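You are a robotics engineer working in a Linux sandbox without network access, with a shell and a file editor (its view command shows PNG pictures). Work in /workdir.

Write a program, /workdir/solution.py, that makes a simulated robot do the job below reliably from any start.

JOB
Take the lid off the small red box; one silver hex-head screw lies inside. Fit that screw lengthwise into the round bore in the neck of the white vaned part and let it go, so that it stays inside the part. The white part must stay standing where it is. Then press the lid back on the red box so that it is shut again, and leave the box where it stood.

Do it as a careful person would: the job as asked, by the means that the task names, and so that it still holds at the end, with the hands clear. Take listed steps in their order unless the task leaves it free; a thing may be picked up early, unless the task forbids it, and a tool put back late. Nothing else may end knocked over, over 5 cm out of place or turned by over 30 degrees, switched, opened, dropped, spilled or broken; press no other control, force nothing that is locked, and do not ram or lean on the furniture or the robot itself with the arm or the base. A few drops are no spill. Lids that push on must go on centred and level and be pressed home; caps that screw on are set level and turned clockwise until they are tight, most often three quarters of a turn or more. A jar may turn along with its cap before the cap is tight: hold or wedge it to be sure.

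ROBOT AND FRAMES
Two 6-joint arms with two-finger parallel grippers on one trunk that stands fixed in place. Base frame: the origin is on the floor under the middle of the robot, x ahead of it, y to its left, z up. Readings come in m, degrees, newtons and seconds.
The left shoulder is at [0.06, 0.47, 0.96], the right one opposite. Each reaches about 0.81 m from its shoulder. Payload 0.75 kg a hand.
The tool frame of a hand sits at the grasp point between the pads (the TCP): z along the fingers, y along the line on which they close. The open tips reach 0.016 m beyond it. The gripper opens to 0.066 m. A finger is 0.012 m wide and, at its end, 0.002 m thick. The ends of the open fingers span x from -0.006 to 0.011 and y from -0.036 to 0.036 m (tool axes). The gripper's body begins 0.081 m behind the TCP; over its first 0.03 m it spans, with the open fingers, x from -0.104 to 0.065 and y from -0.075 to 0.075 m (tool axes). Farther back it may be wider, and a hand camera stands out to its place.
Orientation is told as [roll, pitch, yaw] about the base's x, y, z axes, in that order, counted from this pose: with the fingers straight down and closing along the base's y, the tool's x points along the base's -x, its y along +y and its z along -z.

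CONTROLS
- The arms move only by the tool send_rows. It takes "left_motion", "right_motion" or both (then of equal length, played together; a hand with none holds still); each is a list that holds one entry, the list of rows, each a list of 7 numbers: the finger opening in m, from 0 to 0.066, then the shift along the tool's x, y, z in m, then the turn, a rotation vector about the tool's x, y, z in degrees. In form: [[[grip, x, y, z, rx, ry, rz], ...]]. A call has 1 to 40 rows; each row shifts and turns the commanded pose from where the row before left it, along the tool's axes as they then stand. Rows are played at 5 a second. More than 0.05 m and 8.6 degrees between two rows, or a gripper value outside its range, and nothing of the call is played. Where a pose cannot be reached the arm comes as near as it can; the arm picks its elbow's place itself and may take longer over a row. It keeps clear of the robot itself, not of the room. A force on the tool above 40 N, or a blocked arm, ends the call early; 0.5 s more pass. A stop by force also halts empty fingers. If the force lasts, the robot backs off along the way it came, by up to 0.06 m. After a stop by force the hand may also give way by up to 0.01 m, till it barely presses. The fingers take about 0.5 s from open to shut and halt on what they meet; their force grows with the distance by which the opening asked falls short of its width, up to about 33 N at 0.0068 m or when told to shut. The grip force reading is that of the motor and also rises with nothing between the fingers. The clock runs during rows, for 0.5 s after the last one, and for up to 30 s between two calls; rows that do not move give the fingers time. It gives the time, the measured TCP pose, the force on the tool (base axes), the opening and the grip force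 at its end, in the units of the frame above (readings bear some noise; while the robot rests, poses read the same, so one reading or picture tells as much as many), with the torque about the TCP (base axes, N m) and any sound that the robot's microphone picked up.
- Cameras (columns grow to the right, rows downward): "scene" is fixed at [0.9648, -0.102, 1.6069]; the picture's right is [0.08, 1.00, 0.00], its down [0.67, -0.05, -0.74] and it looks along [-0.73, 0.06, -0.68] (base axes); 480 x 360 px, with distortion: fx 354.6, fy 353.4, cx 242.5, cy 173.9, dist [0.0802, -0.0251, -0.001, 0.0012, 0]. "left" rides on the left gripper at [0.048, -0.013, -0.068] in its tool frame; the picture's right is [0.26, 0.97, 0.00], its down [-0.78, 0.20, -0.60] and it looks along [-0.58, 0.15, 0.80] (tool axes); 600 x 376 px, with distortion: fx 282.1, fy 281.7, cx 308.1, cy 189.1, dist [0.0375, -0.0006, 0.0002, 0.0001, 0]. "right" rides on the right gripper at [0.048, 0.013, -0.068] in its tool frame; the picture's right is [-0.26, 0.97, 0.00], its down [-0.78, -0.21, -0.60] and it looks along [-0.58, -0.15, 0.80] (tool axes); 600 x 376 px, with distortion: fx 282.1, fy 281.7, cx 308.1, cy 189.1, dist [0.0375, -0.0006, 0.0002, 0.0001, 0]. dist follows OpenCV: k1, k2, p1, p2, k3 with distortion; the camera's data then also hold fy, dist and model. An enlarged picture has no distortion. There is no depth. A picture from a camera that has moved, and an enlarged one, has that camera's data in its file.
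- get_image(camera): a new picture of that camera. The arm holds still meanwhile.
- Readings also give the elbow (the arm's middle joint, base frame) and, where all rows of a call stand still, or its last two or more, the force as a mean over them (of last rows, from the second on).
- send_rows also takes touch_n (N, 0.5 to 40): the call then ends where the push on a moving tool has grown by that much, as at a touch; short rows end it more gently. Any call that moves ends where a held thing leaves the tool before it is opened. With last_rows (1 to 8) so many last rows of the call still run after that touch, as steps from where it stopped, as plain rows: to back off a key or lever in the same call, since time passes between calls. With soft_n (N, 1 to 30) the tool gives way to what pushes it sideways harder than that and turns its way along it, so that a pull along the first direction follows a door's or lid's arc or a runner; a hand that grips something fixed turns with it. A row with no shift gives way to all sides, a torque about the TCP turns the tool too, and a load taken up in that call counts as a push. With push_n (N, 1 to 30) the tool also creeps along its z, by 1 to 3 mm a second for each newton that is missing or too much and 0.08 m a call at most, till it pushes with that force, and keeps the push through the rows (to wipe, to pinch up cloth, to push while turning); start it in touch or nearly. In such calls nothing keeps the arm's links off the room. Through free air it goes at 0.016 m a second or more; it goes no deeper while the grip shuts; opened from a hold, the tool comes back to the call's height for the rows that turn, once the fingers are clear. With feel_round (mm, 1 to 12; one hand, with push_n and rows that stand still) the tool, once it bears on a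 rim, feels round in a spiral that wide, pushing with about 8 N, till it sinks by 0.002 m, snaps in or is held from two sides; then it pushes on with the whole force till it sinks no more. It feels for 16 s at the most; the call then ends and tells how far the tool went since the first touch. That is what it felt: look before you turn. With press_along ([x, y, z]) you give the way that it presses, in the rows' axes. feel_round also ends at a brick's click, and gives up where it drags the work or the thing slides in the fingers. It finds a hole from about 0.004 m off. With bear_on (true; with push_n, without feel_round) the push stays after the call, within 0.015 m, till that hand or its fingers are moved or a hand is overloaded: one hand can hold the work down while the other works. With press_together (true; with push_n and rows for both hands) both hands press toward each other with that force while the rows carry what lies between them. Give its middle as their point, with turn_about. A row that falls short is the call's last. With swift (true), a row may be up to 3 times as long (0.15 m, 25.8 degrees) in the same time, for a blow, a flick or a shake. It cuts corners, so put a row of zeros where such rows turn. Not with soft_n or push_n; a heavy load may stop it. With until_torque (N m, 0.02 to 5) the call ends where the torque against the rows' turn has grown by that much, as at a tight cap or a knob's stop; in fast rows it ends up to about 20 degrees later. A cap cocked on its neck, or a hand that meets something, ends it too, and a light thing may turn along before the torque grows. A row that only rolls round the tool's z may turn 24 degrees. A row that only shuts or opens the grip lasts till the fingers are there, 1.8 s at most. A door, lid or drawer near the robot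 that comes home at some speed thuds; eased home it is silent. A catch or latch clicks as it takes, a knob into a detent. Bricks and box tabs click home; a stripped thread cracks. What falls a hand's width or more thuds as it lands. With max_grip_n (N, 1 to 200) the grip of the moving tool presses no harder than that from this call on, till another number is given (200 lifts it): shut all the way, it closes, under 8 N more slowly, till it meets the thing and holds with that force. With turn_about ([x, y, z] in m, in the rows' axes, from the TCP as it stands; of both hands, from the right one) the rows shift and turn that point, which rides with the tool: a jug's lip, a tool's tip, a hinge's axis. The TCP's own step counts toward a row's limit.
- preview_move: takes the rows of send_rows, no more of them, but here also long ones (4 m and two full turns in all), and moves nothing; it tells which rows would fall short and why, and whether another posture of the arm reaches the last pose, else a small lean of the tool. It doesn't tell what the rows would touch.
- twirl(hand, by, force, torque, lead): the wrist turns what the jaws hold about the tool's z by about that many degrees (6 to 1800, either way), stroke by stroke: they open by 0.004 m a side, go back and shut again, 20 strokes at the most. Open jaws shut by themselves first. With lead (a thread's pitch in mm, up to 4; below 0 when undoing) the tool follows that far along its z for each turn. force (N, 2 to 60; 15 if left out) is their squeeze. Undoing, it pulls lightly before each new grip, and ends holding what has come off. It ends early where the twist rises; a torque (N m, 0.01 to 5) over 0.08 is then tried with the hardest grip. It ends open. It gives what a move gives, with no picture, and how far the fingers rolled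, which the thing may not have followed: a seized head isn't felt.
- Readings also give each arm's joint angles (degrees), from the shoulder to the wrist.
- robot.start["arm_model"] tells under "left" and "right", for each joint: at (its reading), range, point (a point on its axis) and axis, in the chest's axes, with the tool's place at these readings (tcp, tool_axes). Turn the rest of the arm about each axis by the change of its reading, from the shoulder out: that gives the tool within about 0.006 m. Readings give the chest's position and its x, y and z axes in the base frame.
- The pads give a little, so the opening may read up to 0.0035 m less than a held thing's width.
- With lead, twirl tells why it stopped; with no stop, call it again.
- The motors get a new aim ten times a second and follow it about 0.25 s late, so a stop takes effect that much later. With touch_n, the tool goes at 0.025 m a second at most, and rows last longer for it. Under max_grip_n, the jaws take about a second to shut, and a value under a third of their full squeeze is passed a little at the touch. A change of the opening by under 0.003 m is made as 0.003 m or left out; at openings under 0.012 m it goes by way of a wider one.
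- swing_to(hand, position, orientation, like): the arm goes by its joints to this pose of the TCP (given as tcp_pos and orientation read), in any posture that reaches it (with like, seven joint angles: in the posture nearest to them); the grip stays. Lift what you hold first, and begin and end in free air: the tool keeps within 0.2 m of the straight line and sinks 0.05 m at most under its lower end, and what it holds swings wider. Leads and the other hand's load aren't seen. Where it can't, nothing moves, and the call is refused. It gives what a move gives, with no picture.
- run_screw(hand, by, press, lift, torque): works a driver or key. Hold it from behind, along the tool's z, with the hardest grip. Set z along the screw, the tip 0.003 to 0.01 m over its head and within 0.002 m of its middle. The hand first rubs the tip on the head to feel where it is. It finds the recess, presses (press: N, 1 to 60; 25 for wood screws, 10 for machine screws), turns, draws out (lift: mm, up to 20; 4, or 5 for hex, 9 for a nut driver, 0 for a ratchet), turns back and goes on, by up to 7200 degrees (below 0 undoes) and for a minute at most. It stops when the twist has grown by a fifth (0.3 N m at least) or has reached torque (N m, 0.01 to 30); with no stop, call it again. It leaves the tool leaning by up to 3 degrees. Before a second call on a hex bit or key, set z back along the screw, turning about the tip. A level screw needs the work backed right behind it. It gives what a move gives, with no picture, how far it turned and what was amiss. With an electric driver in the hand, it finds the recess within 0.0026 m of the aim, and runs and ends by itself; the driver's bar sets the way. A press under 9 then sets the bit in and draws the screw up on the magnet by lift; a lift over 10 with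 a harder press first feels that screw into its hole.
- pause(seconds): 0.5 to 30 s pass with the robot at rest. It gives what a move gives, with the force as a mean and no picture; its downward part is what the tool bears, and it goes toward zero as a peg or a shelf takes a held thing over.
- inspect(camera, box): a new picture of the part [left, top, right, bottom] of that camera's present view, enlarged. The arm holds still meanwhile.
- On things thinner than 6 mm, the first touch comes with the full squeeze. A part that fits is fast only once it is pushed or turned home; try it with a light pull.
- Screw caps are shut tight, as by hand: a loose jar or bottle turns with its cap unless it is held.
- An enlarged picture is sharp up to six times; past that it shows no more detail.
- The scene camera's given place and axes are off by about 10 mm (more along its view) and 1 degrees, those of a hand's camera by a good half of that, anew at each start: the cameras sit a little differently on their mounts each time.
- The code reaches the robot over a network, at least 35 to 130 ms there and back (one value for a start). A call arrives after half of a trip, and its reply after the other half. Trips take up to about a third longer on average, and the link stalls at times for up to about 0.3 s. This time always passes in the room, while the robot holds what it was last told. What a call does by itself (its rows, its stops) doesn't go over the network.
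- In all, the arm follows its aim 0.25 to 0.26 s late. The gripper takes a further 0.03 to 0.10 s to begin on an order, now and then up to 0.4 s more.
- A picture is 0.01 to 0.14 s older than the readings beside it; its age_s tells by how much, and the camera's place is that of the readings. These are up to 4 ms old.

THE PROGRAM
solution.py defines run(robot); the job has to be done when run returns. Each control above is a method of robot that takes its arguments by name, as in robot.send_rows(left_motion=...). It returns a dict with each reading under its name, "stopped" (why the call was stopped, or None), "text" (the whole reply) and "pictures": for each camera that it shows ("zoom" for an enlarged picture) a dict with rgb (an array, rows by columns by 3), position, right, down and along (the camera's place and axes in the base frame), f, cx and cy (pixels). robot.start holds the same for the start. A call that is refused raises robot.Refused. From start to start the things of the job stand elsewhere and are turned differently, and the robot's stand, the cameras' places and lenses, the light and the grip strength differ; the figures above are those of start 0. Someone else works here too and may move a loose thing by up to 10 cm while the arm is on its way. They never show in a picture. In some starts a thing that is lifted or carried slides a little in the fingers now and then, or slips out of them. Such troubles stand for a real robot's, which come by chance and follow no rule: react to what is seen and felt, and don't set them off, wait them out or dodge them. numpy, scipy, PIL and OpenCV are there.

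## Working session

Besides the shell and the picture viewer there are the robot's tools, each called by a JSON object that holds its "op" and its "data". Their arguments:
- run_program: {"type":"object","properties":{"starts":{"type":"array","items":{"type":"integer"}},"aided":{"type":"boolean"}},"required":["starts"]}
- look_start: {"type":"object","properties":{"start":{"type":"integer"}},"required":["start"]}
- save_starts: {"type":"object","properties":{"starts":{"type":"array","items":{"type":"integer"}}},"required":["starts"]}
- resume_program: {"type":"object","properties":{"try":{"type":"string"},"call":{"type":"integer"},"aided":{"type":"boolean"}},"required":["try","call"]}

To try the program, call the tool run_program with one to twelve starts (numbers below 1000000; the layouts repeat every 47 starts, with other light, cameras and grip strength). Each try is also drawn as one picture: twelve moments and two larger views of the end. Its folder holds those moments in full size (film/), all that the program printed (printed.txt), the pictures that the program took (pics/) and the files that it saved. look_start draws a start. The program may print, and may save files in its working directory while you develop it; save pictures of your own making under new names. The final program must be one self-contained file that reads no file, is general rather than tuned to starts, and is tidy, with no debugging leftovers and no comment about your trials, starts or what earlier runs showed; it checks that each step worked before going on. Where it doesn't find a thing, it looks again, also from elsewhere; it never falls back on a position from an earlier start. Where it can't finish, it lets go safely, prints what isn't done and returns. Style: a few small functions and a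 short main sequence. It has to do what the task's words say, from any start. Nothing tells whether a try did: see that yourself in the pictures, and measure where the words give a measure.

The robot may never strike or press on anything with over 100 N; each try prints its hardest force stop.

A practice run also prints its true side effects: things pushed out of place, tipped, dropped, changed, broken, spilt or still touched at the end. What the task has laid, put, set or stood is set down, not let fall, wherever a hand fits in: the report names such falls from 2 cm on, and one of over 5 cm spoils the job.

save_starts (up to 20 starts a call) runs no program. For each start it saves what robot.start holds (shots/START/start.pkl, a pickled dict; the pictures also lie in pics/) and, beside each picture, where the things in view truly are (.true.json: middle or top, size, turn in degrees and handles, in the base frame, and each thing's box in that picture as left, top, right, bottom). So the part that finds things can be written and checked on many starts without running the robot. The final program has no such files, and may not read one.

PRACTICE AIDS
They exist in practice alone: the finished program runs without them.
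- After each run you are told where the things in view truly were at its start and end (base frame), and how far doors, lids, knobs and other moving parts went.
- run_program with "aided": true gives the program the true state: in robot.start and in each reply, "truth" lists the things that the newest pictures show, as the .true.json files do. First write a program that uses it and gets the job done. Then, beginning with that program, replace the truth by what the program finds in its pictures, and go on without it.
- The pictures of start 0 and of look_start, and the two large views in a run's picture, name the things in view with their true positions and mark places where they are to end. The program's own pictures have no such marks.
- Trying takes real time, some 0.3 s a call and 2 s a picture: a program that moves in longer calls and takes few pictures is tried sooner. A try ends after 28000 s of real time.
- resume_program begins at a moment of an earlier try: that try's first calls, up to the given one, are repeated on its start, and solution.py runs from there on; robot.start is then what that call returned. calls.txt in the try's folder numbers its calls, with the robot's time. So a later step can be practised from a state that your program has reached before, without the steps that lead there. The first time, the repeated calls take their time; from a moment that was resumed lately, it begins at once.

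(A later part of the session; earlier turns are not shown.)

```bash
cd /workdir; ls; ls runs | tail -20; wc -l dev/src/*.py; cat dev/src/a_base.py
```

```text
dev
pics
runs
shots
solution.py
start0
021_start17
021_start21
021_start27
021_start3
021_start33
021_start42
021_start43
021_start46
021_start5
022_start1
022_start28
023_start1
023_start25
023_start28
024_start28
025_start1
025_start25
025_start28
026_start1
027_start1
  340 dev/src/a_base.py
  238 dev/src/b_see.py
  159 dev/src/c_room.py
  120 dev/src/d_plan.py
  113 dev/src/e_look.py
  222 dev/src/f_job.py
 1192 total
"""Open the red box, drop its screw into the bore of the white part, and shut the box again."""
from itertools import permutations, product

import cv2
import numpy as np
from numpy.linalg import inv, norm
from scipy.ndimage import distance_transform_edt, map_coordinates
from scipy.optimize import least_squares
from scipy.spatial import cKDTree
from scipy.spatial.transform import Rotation

TABLE = 0.78                          # height of the bench; all lengths in m
BOX = np.array([0.0375, 0.055, 0.045])    # half width, half length, height
LID = np.array([0.0395, 0.057, 0.003])
HANDLE = np.array([0.005, 0.025, 0.020])
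FLOOR, WALL = 0.004, 0.003            # thickness of the box's floor and walls
SCREW, HEAD = 0.058, 0.017            # the screw's length, and its head across the flats
PART_TOP, NECK, BORE = TABLE + 0.16, 0.029, 0.0215
OPEN = 0.066
TIP = np.array([0.003, 0.0, 0.016])   # middle of the fingertips in the tool frame
X, Y, Z = np.eye(3)
DOWN = np.diag([-1.0, 1.0, -1.0])     # the tool's axes with the fingers straight down
NOTHING = np.zeros((0, 3))
STIFFNESS = np.degrees([2.9, 4.3, 4.5, 1.05, 0.95, 1.0])    # of the joints, in N m/rad


class Trouble(Exception):
    """A step did not work out; it may be tried again."""


# ---------------------------------------------------------------- geometry

def frame(rotation=np.eye(3), position=(0, 0, 0)):
    pose = np.eye(4)
    pose[:3, :3], pose[:3, 3] = rotation, position
    return pose


def turn(axis, degrees):
    return cv2.Rodrigues(np.radians(degrees) * np.asarray(axis, float))[0]


def spin(rotation):
    return Rotation.from_matrix(rotation).as_rotvec()


def shifted(pose, by):
    return frame(pose[:3, :3], pose[:3, 3] + by)


def apply(pose, points):
    return np.asarray(points) @ pose[:3, :3].T + pose[:3, 3]


def standing(x, y, yaw=0.0, z=TABLE):
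    return frame(turn(Z, yaw), (x, y, z))


def yaw_of(pose):
    return np.degrees(np.arctan2(pose[1, 0], pose[0, 0]))


def distance(a, b):
    return norm(a[:3, 3] - b[:3, 3])


def pointing(azimuth, lean, roll=0.0):
    """Tool axes with the fingers leaning out of the vertical toward an azimuth."""
    return turn(Z, azimuth) @ turn(Y, -lean) @ DOWN @ turn(Z, roll)


def tip_at(rotation, point):
    return frame(rotation, point - rotation @ TIP)


def between(a, b, share):
    w = spin(a[:3, :3].T @ b[:3, :3])
    return frame(a[:3, :3] @ cv2.Rodrigues(w * share)[0], a[:3, 3] + share * (b[:3, 3] - a[:3, 3]))


def steps(a, b, length, degrees):
    angle = np.degrees(norm(spin(a[:3, :3].T @ b[:3, :3])))
    n = int(max(distance(a, b) / length, angle / degrees)) + 1
    return [between(a, b, (i + 1) / n) for i in range(n)]


# ---------------------------------------------------------------- the arms

class Hand:
    """One arm. q is what its motors read; pose is where the tool truly is, once calibrated."""

    def __init__(self, robot, name):
        self.robot, self.name = robot, name
        model, joints = robot.start["arm_model"][name], [0, 1, 3, 4, 5, 6]
        chest = frame(np.transpose(robot.start["chest axes"]), robot.start["chest position"])
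        self.points = apply(chest, np.array(model["point"])[joints])
        axes = np.array(model["axis"])[joints] @ chest[:3, :3].T
        self.axes = axes / norm(axes, axis=1, keepdims=True)
        self.twists = np.zeros((6, 4, 4))
        self.twists[:, :3, :3] = np.cross(np.eye(3), self.axes[:, None])
        self.twists[:, :3, 3] = np.cross(self.points, self.axes)
        self.rest = np.radians(model["at"])[joints]
        self.limits = np.radians(model["range"])[joints]
        self.tool = chest @ frame(Rotation.from_matrix(np.transpose(model["tool_axes"])).as_matrix(), model["tcp"])
        self.side = np.sign(self.points[1, 1])
        self.error = self.usual_error = np.zeros(6)
        self.read(robot.start)
        self.aim, self.grip, self.load = self.fk(self.q), OPEN, NOTHING
        self.mount = inv(self.aim) @ camera_pose(robot.start["pictures"][name])
        self.camera = self.mount

    def links(self, q):
        a = (q - self.rest)[:, None, None]
        links = np.eye(4) + np.sin(a) * self.twists + (1 - np.cos(a)) * (self.twists @ self.twists)
        for i in range(1, 6):
            links[i] = links[i - 1] @ links[i]
        return links

    def fk(self, q):
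        return self.links(q)[5] @ self.tool

    def pivots(self, q):
        links = self.links(q)
        rotate = lambda v: np.einsum("nij,nj->ni", links[:, :3, :3], v)
        return rotate(self.points) + links[:, :3, 3], rotate(self.axes)

    def jacobian(self, q, point):
        points, axes = self.pivots(q)
        return np.vstack([np.cross(axes, point - points).T, axes.T])

    def ik(self, goal, q):
        for _ in range(40):
            pose = self.fk(q)
            miss = np.r_[goal[:3, 3] - pose[:3, 3], spin(goal[:3, :3] @ pose[:3, :3].T)]
            if norm(miss) < 1e-5:
                break
            J = self.jacobian(q, pose[:3, 3])
            step = np.linalg.solve(J.T @ J + 1e-5 * np.eye(6), J.T @ miss)
            q = q + step * min(1, 0.4 / np.abs(step).max())
        return q

    def lags(self, q):
        """How far each joint rests from its command under the hand's weight, and trails it by friction."""
        load = self.jacobian(q, apply(self.fk(q), -0.13 * Z))[2]
        return (np.radians([0, 0.27, -0.38, 0, 0, 0] + [0, 3.6, 0, 6, 2.8, 0] * load),
                np.radians([0.21, 0.17, 0.54, 0.18, 0.3, 0.25] + [0, 2.26, 0, 3.2, 0, 0] * np.abs(load)))

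    def reaches(self, goal):
        return 0.25 < norm(goal[:3, 3] - 0.2 * goal[:3, 2] - self.points[1]) < 0.592

    def azimuth(self, point):
        return np.degrees(np.arctan2(point[1] - self.points[1, 1], point[0] - self.points[1, 0]))

    def posture(self, goal):
        """True joint angles for a pose, elbow up and forearm little rolled; None if there are none."""
        if not self.reaches(goal):
            return None
        base = np.radians(self.azimuth(goal[:3, 3] - 0.2 * goal[:3, 2])) * self.axes[0, 2]
        for bend, roll in product((1.0, -0.5), (0, 2, -2)):
            q = self.ik(goal, np.array([base, 0.4, 1.4, 0, bend, roll]))
            if np.cos(q[3]) < 0:
                q[3:] = q[3] + np.pi, -q[4], q[5] + np.pi
            q = (q + np.pi) % (2 * np.pi) - np.pi
            if np.abs(self.fk(q) - goal).max() < 1e-3 and q[2] > 0.3:
                return q if np.all((self.limits - (q - self.usual_error)[:, None]) * [-1, 1] > 0.1) else None
        return None

    def read(self, reply):
        value = lambda key: reply[f"{self.name}_{key}"]
        rotation = Rotation.from_euler("xyz", value("orientation"), degrees=True).as_matrix() @ DOWN
        self.q = self.ik(frame(rotation, value("tcp_pos")), np.radians(np.delete(value("joint angles"), 2)))
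        self.width = value("width")

    @property
    def angles(self):
        return self.q + self.error

    @property
    def pose(self):
        return self.fk(self.angles)

    @property
    def command(self):
        return self.ik(self.aim, self.q)

    def settle(self, q):
        """Let the robot itself swing to these joint readings, so that the commanded pose is known again."""
        self.aim = self.fk(q)
        orientation = Rotation.from_matrix(self.aim[:3, :3] @ DOWN).as_euler("xyz", degrees=True)
        self.read(self.robot.swing_to(hand=self.name, position=self.aim[:3, 3].tolist(), orientation=orientation.tolist(),
                                      like=np.insert(np.degrees(q), 2, 0).tolist()))

    def rows(self, path):
        """Rows that lead the commanded pose along a path of joint angles."""
        rows = []
        for q in path:
            for pose in steps(self.aim, self.fk(q), 0.045, 8):
                step, self.aim = inv(self.aim) @ pose, pose
                rows.append([self.grip, *step[:3, 3].tolist(), *np.degrees(spin(step[:3, :3])).tolist()])
        return rows

    def play(self, path, **options):
        return play({self: path}, **options)

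    def move(self, goal, step=0.02, trim=0):
        """Go straight to a pose, leading each joint by its lag; then trim what is left, so many times."""
        q, lag, path = self.q, self.command - self.q, []
        for pose in steps(self.pose, goal, step, 250 * step):
            last, q = q, self.ik(pose, q + self.error) - self.error
            sag, friction = self.lags(q)
            lag = lag + np.clip(np.abs(q - last) / 7e-4, 0, 1) * (sag + friction * np.sign(q - last) - lag)
            path.append(q + lag)
        self.play(path)
        for _ in range(trim):
            if distance(self.pose, goal) < 0.0007:
                break
            miss, lag = q - self.q, self.command - self.q
            lead = np.where(miss > 0, np.maximum(lag, sag + 0.7 * friction), np.minimum(lag, sag - 0.7 * friction))
            self.play([np.where(np.abs(miss) > 5e-4, q + lead, self.q + lag)])

    def swing(self, *postures):
        """Go by the joints through these postures."""
        path, last = [self.command], self.q
        for q in np.array(postures) - self.error:
            sag, friction = self.lags(q)
            end, last = q + sag + friction * np.sign(q - last), q
            path += list(np.linspace(path[-1], end, int(np.abs(end - path[-1]).sum() / 0.12) + 2)[1:])
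        self.play(path[1:])

    def pushing(self, force, point):
        """How far the command must lead the joints for the hand to exert this force at a point."""
        bend = self.jacobian(self.angles, point)[:3].T @ force / STIFFNESS
        sag, friction = self.lags(self.q)
        return bend + sag + friction * np.clip(bend / 0.005, -1, 1)

    def relax(self):
        self.play([self.q + self.lags(self.q)[0]])

    def jaws(self, width):
        if width != self.grip:
            self.grip = width
            self.play([self.command])

    def look(self):
        return View(self.robot.get_image(camera=self.name)["pictures"][self.name], self)


def play(paths, **options):
    """Play a path on each given hand, together; gives the sounds heard. A stop is a Trouble."""
    rows = {hand: hand.rows(path) for hand, path in paths.items()}
    count, heard = max(map(len, rows.values())), ""
    for hand in rows:
        rows[hand] += [[hand.grip] + [0.0] * 6] * (count - len(rows[hand]))
    for first in range(0, count, 40):
        reply = hand.robot.send_rows(**{f"{h.name}_motion": [r[first:first + 40]] for h, r in rows.items()}, **options)
        heard += " ".join(line for line in reply["text"].splitlines() if "heard" in line)
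        for hand in rows:
            hand.read(reply)
            hand.aim = hand.fk(hand.q) if reply["stopped"] else hand.aim
        if reply["stopped"]:
            raise Trouble(reply["stopped"])
        if "out of reach" in reply["text"]:
            for hand in rows:
                hand.settle(hand.q)
            raise Trouble("an arm fell short of its way")
    return heard


# ---------------------------------------------------------------- pictures

def camera_pose(picture):
    axes = np.transpose([picture["right"], picture["down"], picture["along"]])
    return frame(Rotation.from_matrix(axes).as_matrix(), picture["position"])


class View:
    """A hand camera's picture, freed of distortion, with the joint angles at which it was taken."""

    def __init__(self, picture, hand):
        f = picture["f"]
        self.K = np.array([[f, 0, picture["cx"]], [0, picture.get("fy", f), picture["cy"]], [0, 0, 1]])
        self.size = np.array(picture["rgb"].shape[1::-1])
        maps = cv2.initUndistortRectifyMap(self.K, np.array(picture.get("dist", [0.0] * 5)), None, self.K,
                                           self.size.tolist(), cv2.CV_32FC1)
        self.rgb = cv2.remap(picture["rgb"].astype(np.float32), *maps, cv2.INTER_LINEAR, borderMode=cv2.BORDER_REPLICATE)
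        self.grey = cv2.GaussianBlur(self.rgb[..., 1], (0, 0), 0.7)
        self.valid = (np.min(maps, 0) > 2) & (maps[0] < self.size[0] - 3) & (maps[1] < self.size[1] - 3)
        self.hand, self.width = hand, hand.width
        self.q = hand.ik(camera_pose(picture) @ inv(hand.mount), hand.q)

    @property
    def pose(self):
        return self.hand.fk(self.q + self.hand.error) @ self.hand.camera

    def project(self, points, pose=None):
        p = apply(inv(self.pose if pose is None else pose), points) @ self.K.T
        return p[..., :2] / np.maximum(p[..., 2:], 0.005)

    def onto(self, pixels, z):
        """Where the rays of these pixels meet the level plane at height z."""
        pose = self.pose
        rays = np.c_[pixels, np.ones(len(pixels))] @ (pose[:3, :3] @ inv(self.K)).T
        return pose[:3, 3] + rays * (z - pose[2, 3]) / np.minimum(rays[:, 2:], -1e-3)

    def covered(self, points, margin=2):
        """Mask of what a convex body, given by its points, covers of the picture."""
        mask, points = np.zeros(self.valid.shape, np.uint8), points[apply(inv(self.pose), points)[:, 2] > 0.015]
        if len(points) > 2:
            cv2.fillConvexPoly(mask, cv2.convexHull(self.project(points).astype(np.int32)), 1)
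        return cv2.dilate(mask, np.ones((2 * margin + 1,) * 2)) > 0

    def clear(self, bodies=()):
        """Mask of the pixels that are hidden neither by this hand's fingers nor by the given bodies."""
        tool = self.pose @ inv(self.hand.camera)
        fingers = [self.covered(apply(tool, finger_points(self.width, [side]))) for side in (1, -1)]
        return self.valid & ~np.any(fingers + [self.covered(body, 6) for body in bodies], 0)


def sample(image, pixels, order=1):
    return map_coordinates(image.astype(np.float32), [pixels[..., 1], pixels[..., 0]], order=order)


def normals_of(tangents):
    return tangents[..., ::-1] * [1, -1] / (norm(tangents, axis=-1, keepdims=True) + 1e-9)


def fit_edges(grey, usable, contour, x, spread):
    """Adjust x till a contour lies on dark-to-bright edges; gives x and the share of it that does."""
    first = x
    for reach in (5, 3, 2):
        pixels, normals = contour(x)
        probes = pixels[:, None] + normals[:, None] * np.arange(-reach, reach + 0.1, 0.25)[:, None]
        rise = sample(grey, probes + 0.7 * normals[:, None]) - sample(grey, probes - 0.7 * normals[:, None])
        found = probes[np.arange(len(pixels)), rise.argmax(1)]
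        good = (rise.max(1) > 4) & (sample(usable, probes, 0).min(1) > 0)
        misses = lambda y: ((contour(y)[0] - found) * normals).sum(1)[good]
        x = least_squares(lambda y: np.r_[misses(y), 0.5 * (y - first) / spread], x,
                          loss="cauchy", f_scale=0.5, x_scale=spread, max_nfev=15).x
    return x, (np.abs(misses(x)) < 0.8).sum() / len(pixels)
```

```bash
cd /workdir; cat dev/src/f_job.py; cat dev/src/d_plan.py
```

```text
# ---------------------------------------------------------------- the steps of the job

def withdraw(hand, length=0.06):
    """Draw the hand back along its fingers."""
    hand.move(shifted(hand.pose, -length * hand.pose[:3, 2]))


def let_go(hand, width=OPEN):
    hand.relax()
    hand.jaws(width)
    hand.load = NOTHING
    withdraw(hand)


def take_handle(cell, hand, name, grip):
    """Pinch the handle of the shut box or of the loose lid by its ends."""
    goal = lambda: (cell.lid if name == "lid" else lid_on(cell.box)) @ grip
    locate(cell, hand, name, goal()[:3, :3], 0.17)
    hand.move(shifted(goal(), -0.03 * goal()[:3, 2]), trim=1)
    hand.move(goal(), 0.008, trim=2)
    note("  at handle", (hand.pose - goal())[:3, 3] * 1e3)  # dbg
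    hand.relax()
    hand.jaws(0)
    note("  gripped", hand.width, state())  # dbg
    if abs(hand.width - 2 * HANDLE[1]) > 0.005:
        raise Trouble("the fingers missed the handle")


def carry_box(cell, hand, stand):
    """Carry the shut box by its handle, just above the bench, to a new place."""
    grip = inv(cell.box) @ hand.pose
    hand.move(shifted(hand.pose, 0.005 * Z), 0.005)
    hand.move(shifted(stand @ grip, 0.005 * Z), 0.012)
    hand.move(stand @ grip, 0.005, trim=1)
    cell.box = stand


def pull_apart(lifter, holder, inward):
    """Press the box's wall against the grip on its handle and draw the lid up, harder and harder."""
    rest, point = {hand: hand.q for hand in (lifter, holder)}, apply(holder.pose, TIP)
    for push, lift in LADDER:
        force = push * inward - lift * Z
        heard = play({hand: np.linspace(hand.command, rest[hand] + hand.pushing(sign * force, point), 3)[1:]
                      for hand, sign in ((lifter, -1), (holder, 1))})
        note("  pull", push, lift, heard, (apply(holder.pose, TIP) - point) * 1e3, (lifter.pose - lifter.fk(rest[lifter] + lifter.error))[:3, 3] * 1e3, state())  # dbg
        if "pop" in heard:
            return True
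        if norm(apply(holder.pose, TIP) - point) > 0.02:
            break
    return False


LADDER = ((5, 0), (7, 1.5), (9, 3), (11, 4.5), (13, 6), (15, 8), (17, 10))


def take_lid_off(cell):
    """One hand takes the lid's handle, the other holds the box back by its end wall."""
    lifter, grip, stand, (push, inward) = opening_plan(cell)
    holder = cell.other(lifter)
    note("plan", lifter.name, (stand - cell.box)[:2, 3], round(yaw_of(stand)), np.degrees(holder.posture(stand @ push)))  # dbg
    check_part(cell, lifter, lifter.posture(lid_on(cell.box) @ grip))
    take_handle(cell, lifter, "box", grip)
    cell.home = cell.box if cell.home is None else cell.home
    if distance(cell.box, stand) > 0.015 or abs(yaw_of(inv(stand) @ cell.box)) > 8:
        carry_box(cell, lifter, stand)
    check_part(cell, holder, holder.posture(stand @ push))
    locate(cell, holder, "box", (cell.box @ push)[:3, :3], 0.22)
    holder.jaws(0)
    holder.move(cell.box @ shifted(push, -0.012 * inward), trim=1)
    holder.move(cell.box @ push, 0.005, trim=1)
    inward = cell.box[:3, :3] @ inward
    popped = pull_apart(lifter, holder, inward)
    snapshot(cell)  # dbg
    if popped:
        cell.shut = False
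        lifter.move(shifted(lifter.pose, 0.025 * Z), 0.01)
    holder.move(shifted(holder.pose, -0.02 * inward + 0.005 * Z), 0.01)
    withdraw(holder, 0.03)
    park(cell, holder)
    if not popped:
        raise Trouble("the lid did not come off")
    lay_lid(cell, lifter, grip)


def lay_lid(cell, hand, grip):
    """Lay the lid that a hand holds on a bare place of the bench."""
    grip = inv(fit_held_lid(hand.look(), inv(grip)))
    spot = lid_spot(cell, hand, grip)
    hand.move(shifted(hand.pose, (TABLE + 0.085 - hand.pose[2, 3]) * Z))
    hand.load = apply(inv(grip), LID_POINTS)
    travel(cell, hand, hand.posture(shifted(spot @ grip, 0.03 * Z)))
    hand.move(shifted(spot @ grip, -0.002 * Z), 0.006)
    note("  lid laid", state())  # dbg
    cell.lid = spot
    let_go(hand)


def screw_in_box(cell, view):
    """The screw's pose in the frame of the open box, if this view shows both."""
    found = recognise(view, OPEN_BOX, cell.box, in_the_way(cell, view.hand, "box"))
    if found is None:
        return None
    cell.box, view.hand.error = found[:2]
    inside = view.covered(apply(cell.box, slab(*BOX[:2] - WALL, 0.003, [BOX[2]])), 0)
    floor = view.covered(apply(cell.box, slab(*BOX[:2] - WALL, 0.003, [FLOOR, HEAD])), 0)
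    screw = find_screw(view, TABLE + FLOOR, inside & floor & view.clear())
    return None if screw is None else inv(cell.box) @ screw


def take_screw(cell):
    """Find the screw in the box and pick it up by its shank; gives the hand and its grip."""
    looker = min(cell.hands, key=lambda hand: norm(hand.points[1] - cell.box[:3, 3]))
    park(cell, cell.other(looker))
    screw = search(cell, looker, apply(cell.box, 0.02 * Z), lambda view: screw_in_box(cell, view), TABLE + 0.08,
                   cost=lambda choice: norm((choice[1] - cell.box[:3, 3]) * [1, 1, 0.3]))
    if screw is None:
        raise Trouble("the screw is not to be seen")
    note("screw", screw[:2, 3] * 1e3, round(yaw_of(screw), 1), state())  # dbg
    for hand in (looker, cell.other(looker)):
        grip = screw_plan(cell, hand, cell.box @ screw, cell.box)
        if grip is not None:
            break
        park(cell, hand)
    else:
        raise Trouble("no hand can both reach the screw and the bore")
    goal = lambda: cell.box @ screw @ grip
    check_part(cell, hand, hand.posture(goal()))
    locate(cell, hand, "box", goal()[:3, :3], 0.17)
    hand.jaws(0.022)
    hand.move(shifted(goal(), -0.05 * goal()[:3, 2]), trim=2)
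    snapshot(cell, hand)  # dbg
    hand.move(goal(), 0.006, trim=2)
    note("  at screw", hand.name, (hand.pose - goal())[:3, 3] * 1e3, state())  # dbg
    snapshot(cell, hand)  # dbg
    hand.relax()
    hand.jaws(0)
    note("  gripped", hand.width, state())  # dbg
    if not 0.004 < hand.width < HEAD + 0.003:
        raise Trouble("the fingers missed the screw")
    hand.load = apply(inv(grip), SCREW_POINTS)
    hand.move(shifted(hand.pose, 0.065 * Z), 0.01)
    snapshot(cell, hand)  # dbg
    return hand, grip


def fit_screw(cell):
    """Lower the screw into the bore and let it go."""
    hand, grip = take_screw(cell)
    pose, depth = insertion(cell, hand, grip)
    check_part(cell, hand, hand.posture(mouth_view(hand, pose, cell.mouth)), 1)
    travel(cell, hand, hand.posture(mouth_view(hand, pose, cell.mouth)))
    mouth = find_mouth(hand.look(), cell.mouth, 0.03, in_the_way(cell, hand))
    if mouth is None:
        raise Trouble("the bore is not to be seen")
    hand.move(shifted(pose, mouth + (depth + 0.012) * Z), trim=2)
    note("  over bore", mouth * 1e3, state())  # dbg
    snapshot(cell, hand)  # dbg
    hand.move(shifted(pose, mouth), 0.006, trim=1)
    note("  in bore", hand.width, state())  # dbg
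    snapshot(cell, hand)  # dbg
    hand.relax()
    hand.jaws(0.035)
    hand.load = NOTHING
    note("  released", state())  # dbg
    hand.move(shifted(hand.pose, 0.02 * Z - 0.05 * hand.pose[:3, 2]))
    park(cell, hand)


def press_lid_on(cell):
    """Take the lid from the bench, centre it over the box and press till it snaps."""
    for hand in sorted(cell.hands, key=lambda hand: norm(hand.points[1] - cell.box[:3, 3])):
        ways = [(grip, turned) for grip in handle_grips(cell, hand, cell.lid) for turned in (frame(), frame(turn(Z, 180)))
                if handle_posture(cell, hand, lid_on(cell.box) @ turned, grip) is not None
                and abs(yaw_of(inv(cell.lid) @ cell.box @ turned)) < 120]
        if ways:
            break
    else:
        raise Trouble("no hand reaches both the lid and the box")
    (grip, turned), seat = ways[0], lambda: lid_on(cell.box) @ turned
    park(cell, cell.other(hand))
    check_part(cell, hand, hand.posture(seat() @ grip))
    locate(cell, hand, "box", (seat() @ grip)[:3, :3], 0.17)
    error_at_box = hand.error
    take_handle(cell, hand, "lid", grip)
    hand.move(shifted(hand.pose, 0.03 * Z), 0.01)
    grip, cell.lid = inv(fit_held_lid(hand.look(), inv(grip))), None
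    hand.load, hand.error = apply(inv(grip), LID_POINTS), error_at_box
    travel(cell, hand, hand.posture(shifted(seat() @ grip, 0.04 * Z)))
    hand.move(shifted(seat() @ grip, 0.004 * Z), 0.01, trim=2)
    note("  over box", (hand.pose - seat() @ grip)[:3, 3] * 1e3, state())  # dbg
    hand.move(seat() @ grip, 0.004)
    rest = hand.q
    for force in (4, 8, 12, 17, 23):
        heard = hand.play([rest + hand.pushing(-force * Z, apply(hand.pose @ inv(grip), 0 * Z))] * 2)
        note("  press", force, heard, state())  # dbg
        if "snap" in heard:
            cell.shut = True
            break
    hand.relax()
    if cell.shut:
        carry_box(cell, hand, cell.home)
    let_go(hand)
    park(cell, hand)
    note("end", state())  # dbg


def run(robot):
    robot = watch(robot)  # dbg
    cell = Cell(robot)
    for hand in cell.hands:
        hand.settle(hand.posture(home(hand)))
    for step in (survey, take_lid_off, fit_screw, press_lid_on):
      for attempt in range(3):
        try:
            step(cell)
            note("done", step.__name__, state())  # dbg
            break
        except Trouble as trouble:
            print("Not done:", step.__name__, trouble)
            if "moved" not in str(trouble) and "where it was" not in str(trouble) or min(h.grip for h in cell.hands) < 0.01:
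                return

# ---------------------------------------------------------------- choosing poses

def first(items):
    return next((item for item in items if item is not None), None)


def lid_on(box):
    return shifted(box, BOX[2] * Z)


def handle_grips(cell, hand, lid):
    """Ways to pinch the handle by its ends, as tool poses in the lid's frame, the most upright first."""
    for lean, roll in product((0, 12, -12, 24, -24, 34, -34), (0, 180)):
        rotation = pointing(0, lean, roll)
        grip = tip_at(rotation, 0.0135 * Z + 0.008 * rotation[:, 2])
        if handle_posture(cell, hand, lid, grip) is not None:
            yield grip


def handle_posture(cell, hand, lid, grip):
    """The posture for a grip on the handle, if the lid can also be looked at from just behind it."""
    pose = lid @ grip
    if cell.posture(hand, view_pose(hand, pose[:3, :3], lid[:3, 3] + 0.01 * Z * np.sign(TABLE + 0.02 - lid[2, 3]), 0.17), OPEN) is None:
        return None
    return cell.posture(hand, pose, OPEN, tips=False)


def wall_push(cell, hand, box, beside):
    """A pose in the box's frame that sets the shut fingers against an end wall, and that wall's inward normal."""
    for skew, end, lean, roll in product((0, 15, -15, 28, -28, 40, -40), (1, -1), (62, 54), (35, -35, 0, 60, -60)):
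        inward = -end * Y
        push = tip_at(pointing(-90 * end + skew, lean, roll), -inward * (BOX[1] + 0.002) + 0.031 * Z)
        poses = [box @ shifted(push, -0.012 * inward), view_pose(hand, (box @ push)[:3, :3], apply(box, 0.035 * Z), 0.22), box @ push]
        if all(map(hand.reaches, poses)) and all(cell.posture(hand, pose, width, 0.014, beside=beside) is not None
                                                 for pose, width in zip(poses, (0, OPEN, 0))):
            return push, inward
    return None


def wall_gap(points):
    """How far points in the box's frame keep inside its walls."""
    low = points[points[:, 2] < BOX[2] + 0.002]
    return (BOX[:2] - WALL - np.abs(low[:, :2])).min()


def screw_grips(screw, box=None):
    """Ways to pinch a lying screw across its shank, as tool poses in its frame, with the opening for each."""
    ways = []
    for end, lean, roll, along in product((1, -1), (0, 12, 24, 32), (0, 180), (-0.018, -0.009, 0, 0.009, 0.016)):
        side = 0 if box is None else np.degrees(np.arctan(apply(inv(screw) @ box, along * Y)[0] / 0.05))
        rotation = turn(Y, side) @ pointing(90 * end, lean, roll)
        grip = tip_at(rotation, along * Y + (0.0085 + 0.002 * abs(side) / 20) * Z + 0.006 * rotation[:, 2])
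        gap = 1 if box is None else wall_gap(apply(inv(box) @ screw @ grip, finger_points(0.022)))
        if gap > -0.002:
            ways.append((min(gap, 0.002) - 0.05 * abs(along + 0.012 * end) - 0.00002 * abs(lean - 20), grip))
    return [grip for _, grip in sorted(ways, key=lambda way: -way[0])]


def insertion(cell, hand, grip):
    """A tool pose, counted from the mouth, that holds a screw so gripped upright with its lower end in the bore."""
    at = lambda pose: shifted(pose, cell.mouth)
    for depth, skew, end in product((0.024, 0.014), (20, -20, 40, -40, 0, 60, -60, 80, -80), (1, -1)):
        upright = frame(turn(X, 90 * end), (SCREW / 2 - depth) * Z) @ shifted(grip, -HEAD / 2 * Z)
        heading = np.degrees(np.arctan2(upright[1, 2], upright[0, 2]))
        pose = frame(turn(Z, hand.azimuth(cell.mouth) + skew - heading)) @ upright
        poses = [at(shifted(pose, (depth + 0.015) * Z)), mouth_view(hand, pose, cell.mouth)]
        if (pose[2, 2] < 0.01 and all(map(hand.reaches, poses)) and cell.posture(hand, at(pose), 0.03, 0.005) is not None
                and all(cell.posture(hand, p, 0.01) is not None for p in poses)):
            return pose, depth
    return None


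def mouth_view(hand, pose, mouth):
    """The pose, turned like the given one or tipped down from it, from which the mouth is looked at."""
    lean = np.degrees(np.arccos(-pose[2, 2]))
    across = np.cross(Z, pose[:3, 2])
    rotation = turn(across / norm(across), max(lean - (68 if pose[2, 0] > 0 else 35), 0)) @ pose[:3, :3]
    return view_pose(hand, rotation, mouth, 0.18, True)


def screw_plan(cell, hand, screw, box=None):
    """A grip with which this hand can both take the screw and put it into the bore."""
    for grip in screw_grips(screw, box):
        pose = screw @ grip
        poses = [shifted(pose, -0.06 * pose[:3, 2]), view_pose(hand, pose[:3, :3], (screw if box is None else box)[:3, 3] + 0.035 * Z, 0.17)]
        if (all(map(hand.reaches, poses)) and cell.posture(hand, pose, 0.022, 0.012, tips=False) is not None
                and all(cell.posture(hand, p, OPEN) is not None for p in poses) and insertion(cell, hand, grip)):
            return grip
    return None


def opening_plan(cell):
    """Which hand takes the handle and how, where it sets the box, and how the other hand holds the box there."""
    box, shifts = cell.box, np.arange(-0.18, 0.181, 0.03)
    grips = {hand: list(handle_grips(cell, hand, lid_on(box))) for hand in cell.hands}
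    for dx, dy, yaw in sorted(product(shifts[2:8], shifts, (0, 20, -20, 40, -40, 60, -60)),
                              key=lambda s: np.hypot(s[0], s[1]) + abs(s[2]) / 600):
        stand = standing(box[0, 3] + dx, box[1, 3] + dy, yaw_of(box) + yaw)
        if not all(cell.room_for(pose, 0.004) for pose in steps(box, stand, 0.03, 30)[::-1]) and distance(box, stand) + abs(yaw) > 0.001:
            continue
        for lifter, holder in permutations(cell.hands):
            for grip in grips[lifter][:3]:
                q = handle_posture(cell, lifter, lid_on(stand), grip)
                push = q is not None and wall_push(cell, holder, stand, cell.beside(holder, q))
                if push and any(screw_plan(cell, hand, shifted(stand, FLOOR * Z), stand) is not None for hand in cell.hands):
                    return lifter, grip, stand, push
    raise Trouble("the two hands cannot both reach the box")


def lid_spot(cell, hand, grip):
    """A bare place near the box on which this hand can lay the lid."""
    shifts = np.arange(-0.24, 0.241, 0.02)
    for dx, dy, yaw in sorted(product(shifts, shifts, (0, 30, -30, 60, -60, 90, -90)), key=lambda s: np.hypot(s[0], s[1]) + abs(s[2]) / 1000):
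        spot = standing(cell.box[0, 3] + dx, cell.box[1, 3] + dy, yaw_of(hand.pose @ inv(grip)) + yaw)
        if (cell.room_for(spot, 0.008) and from_block(apply(spot, LID_POINTS), cell.box, SLABS["box"]) > 0.022
                and from_block(apply(spot @ grip, finger_points(OPEN)), cell.box, SLABS["box"]) > 0.015
                and handle_posture(cell, hand, spot, grip) is not None):
            return spot
    raise Trouble("there is no bare place for the lid")
```

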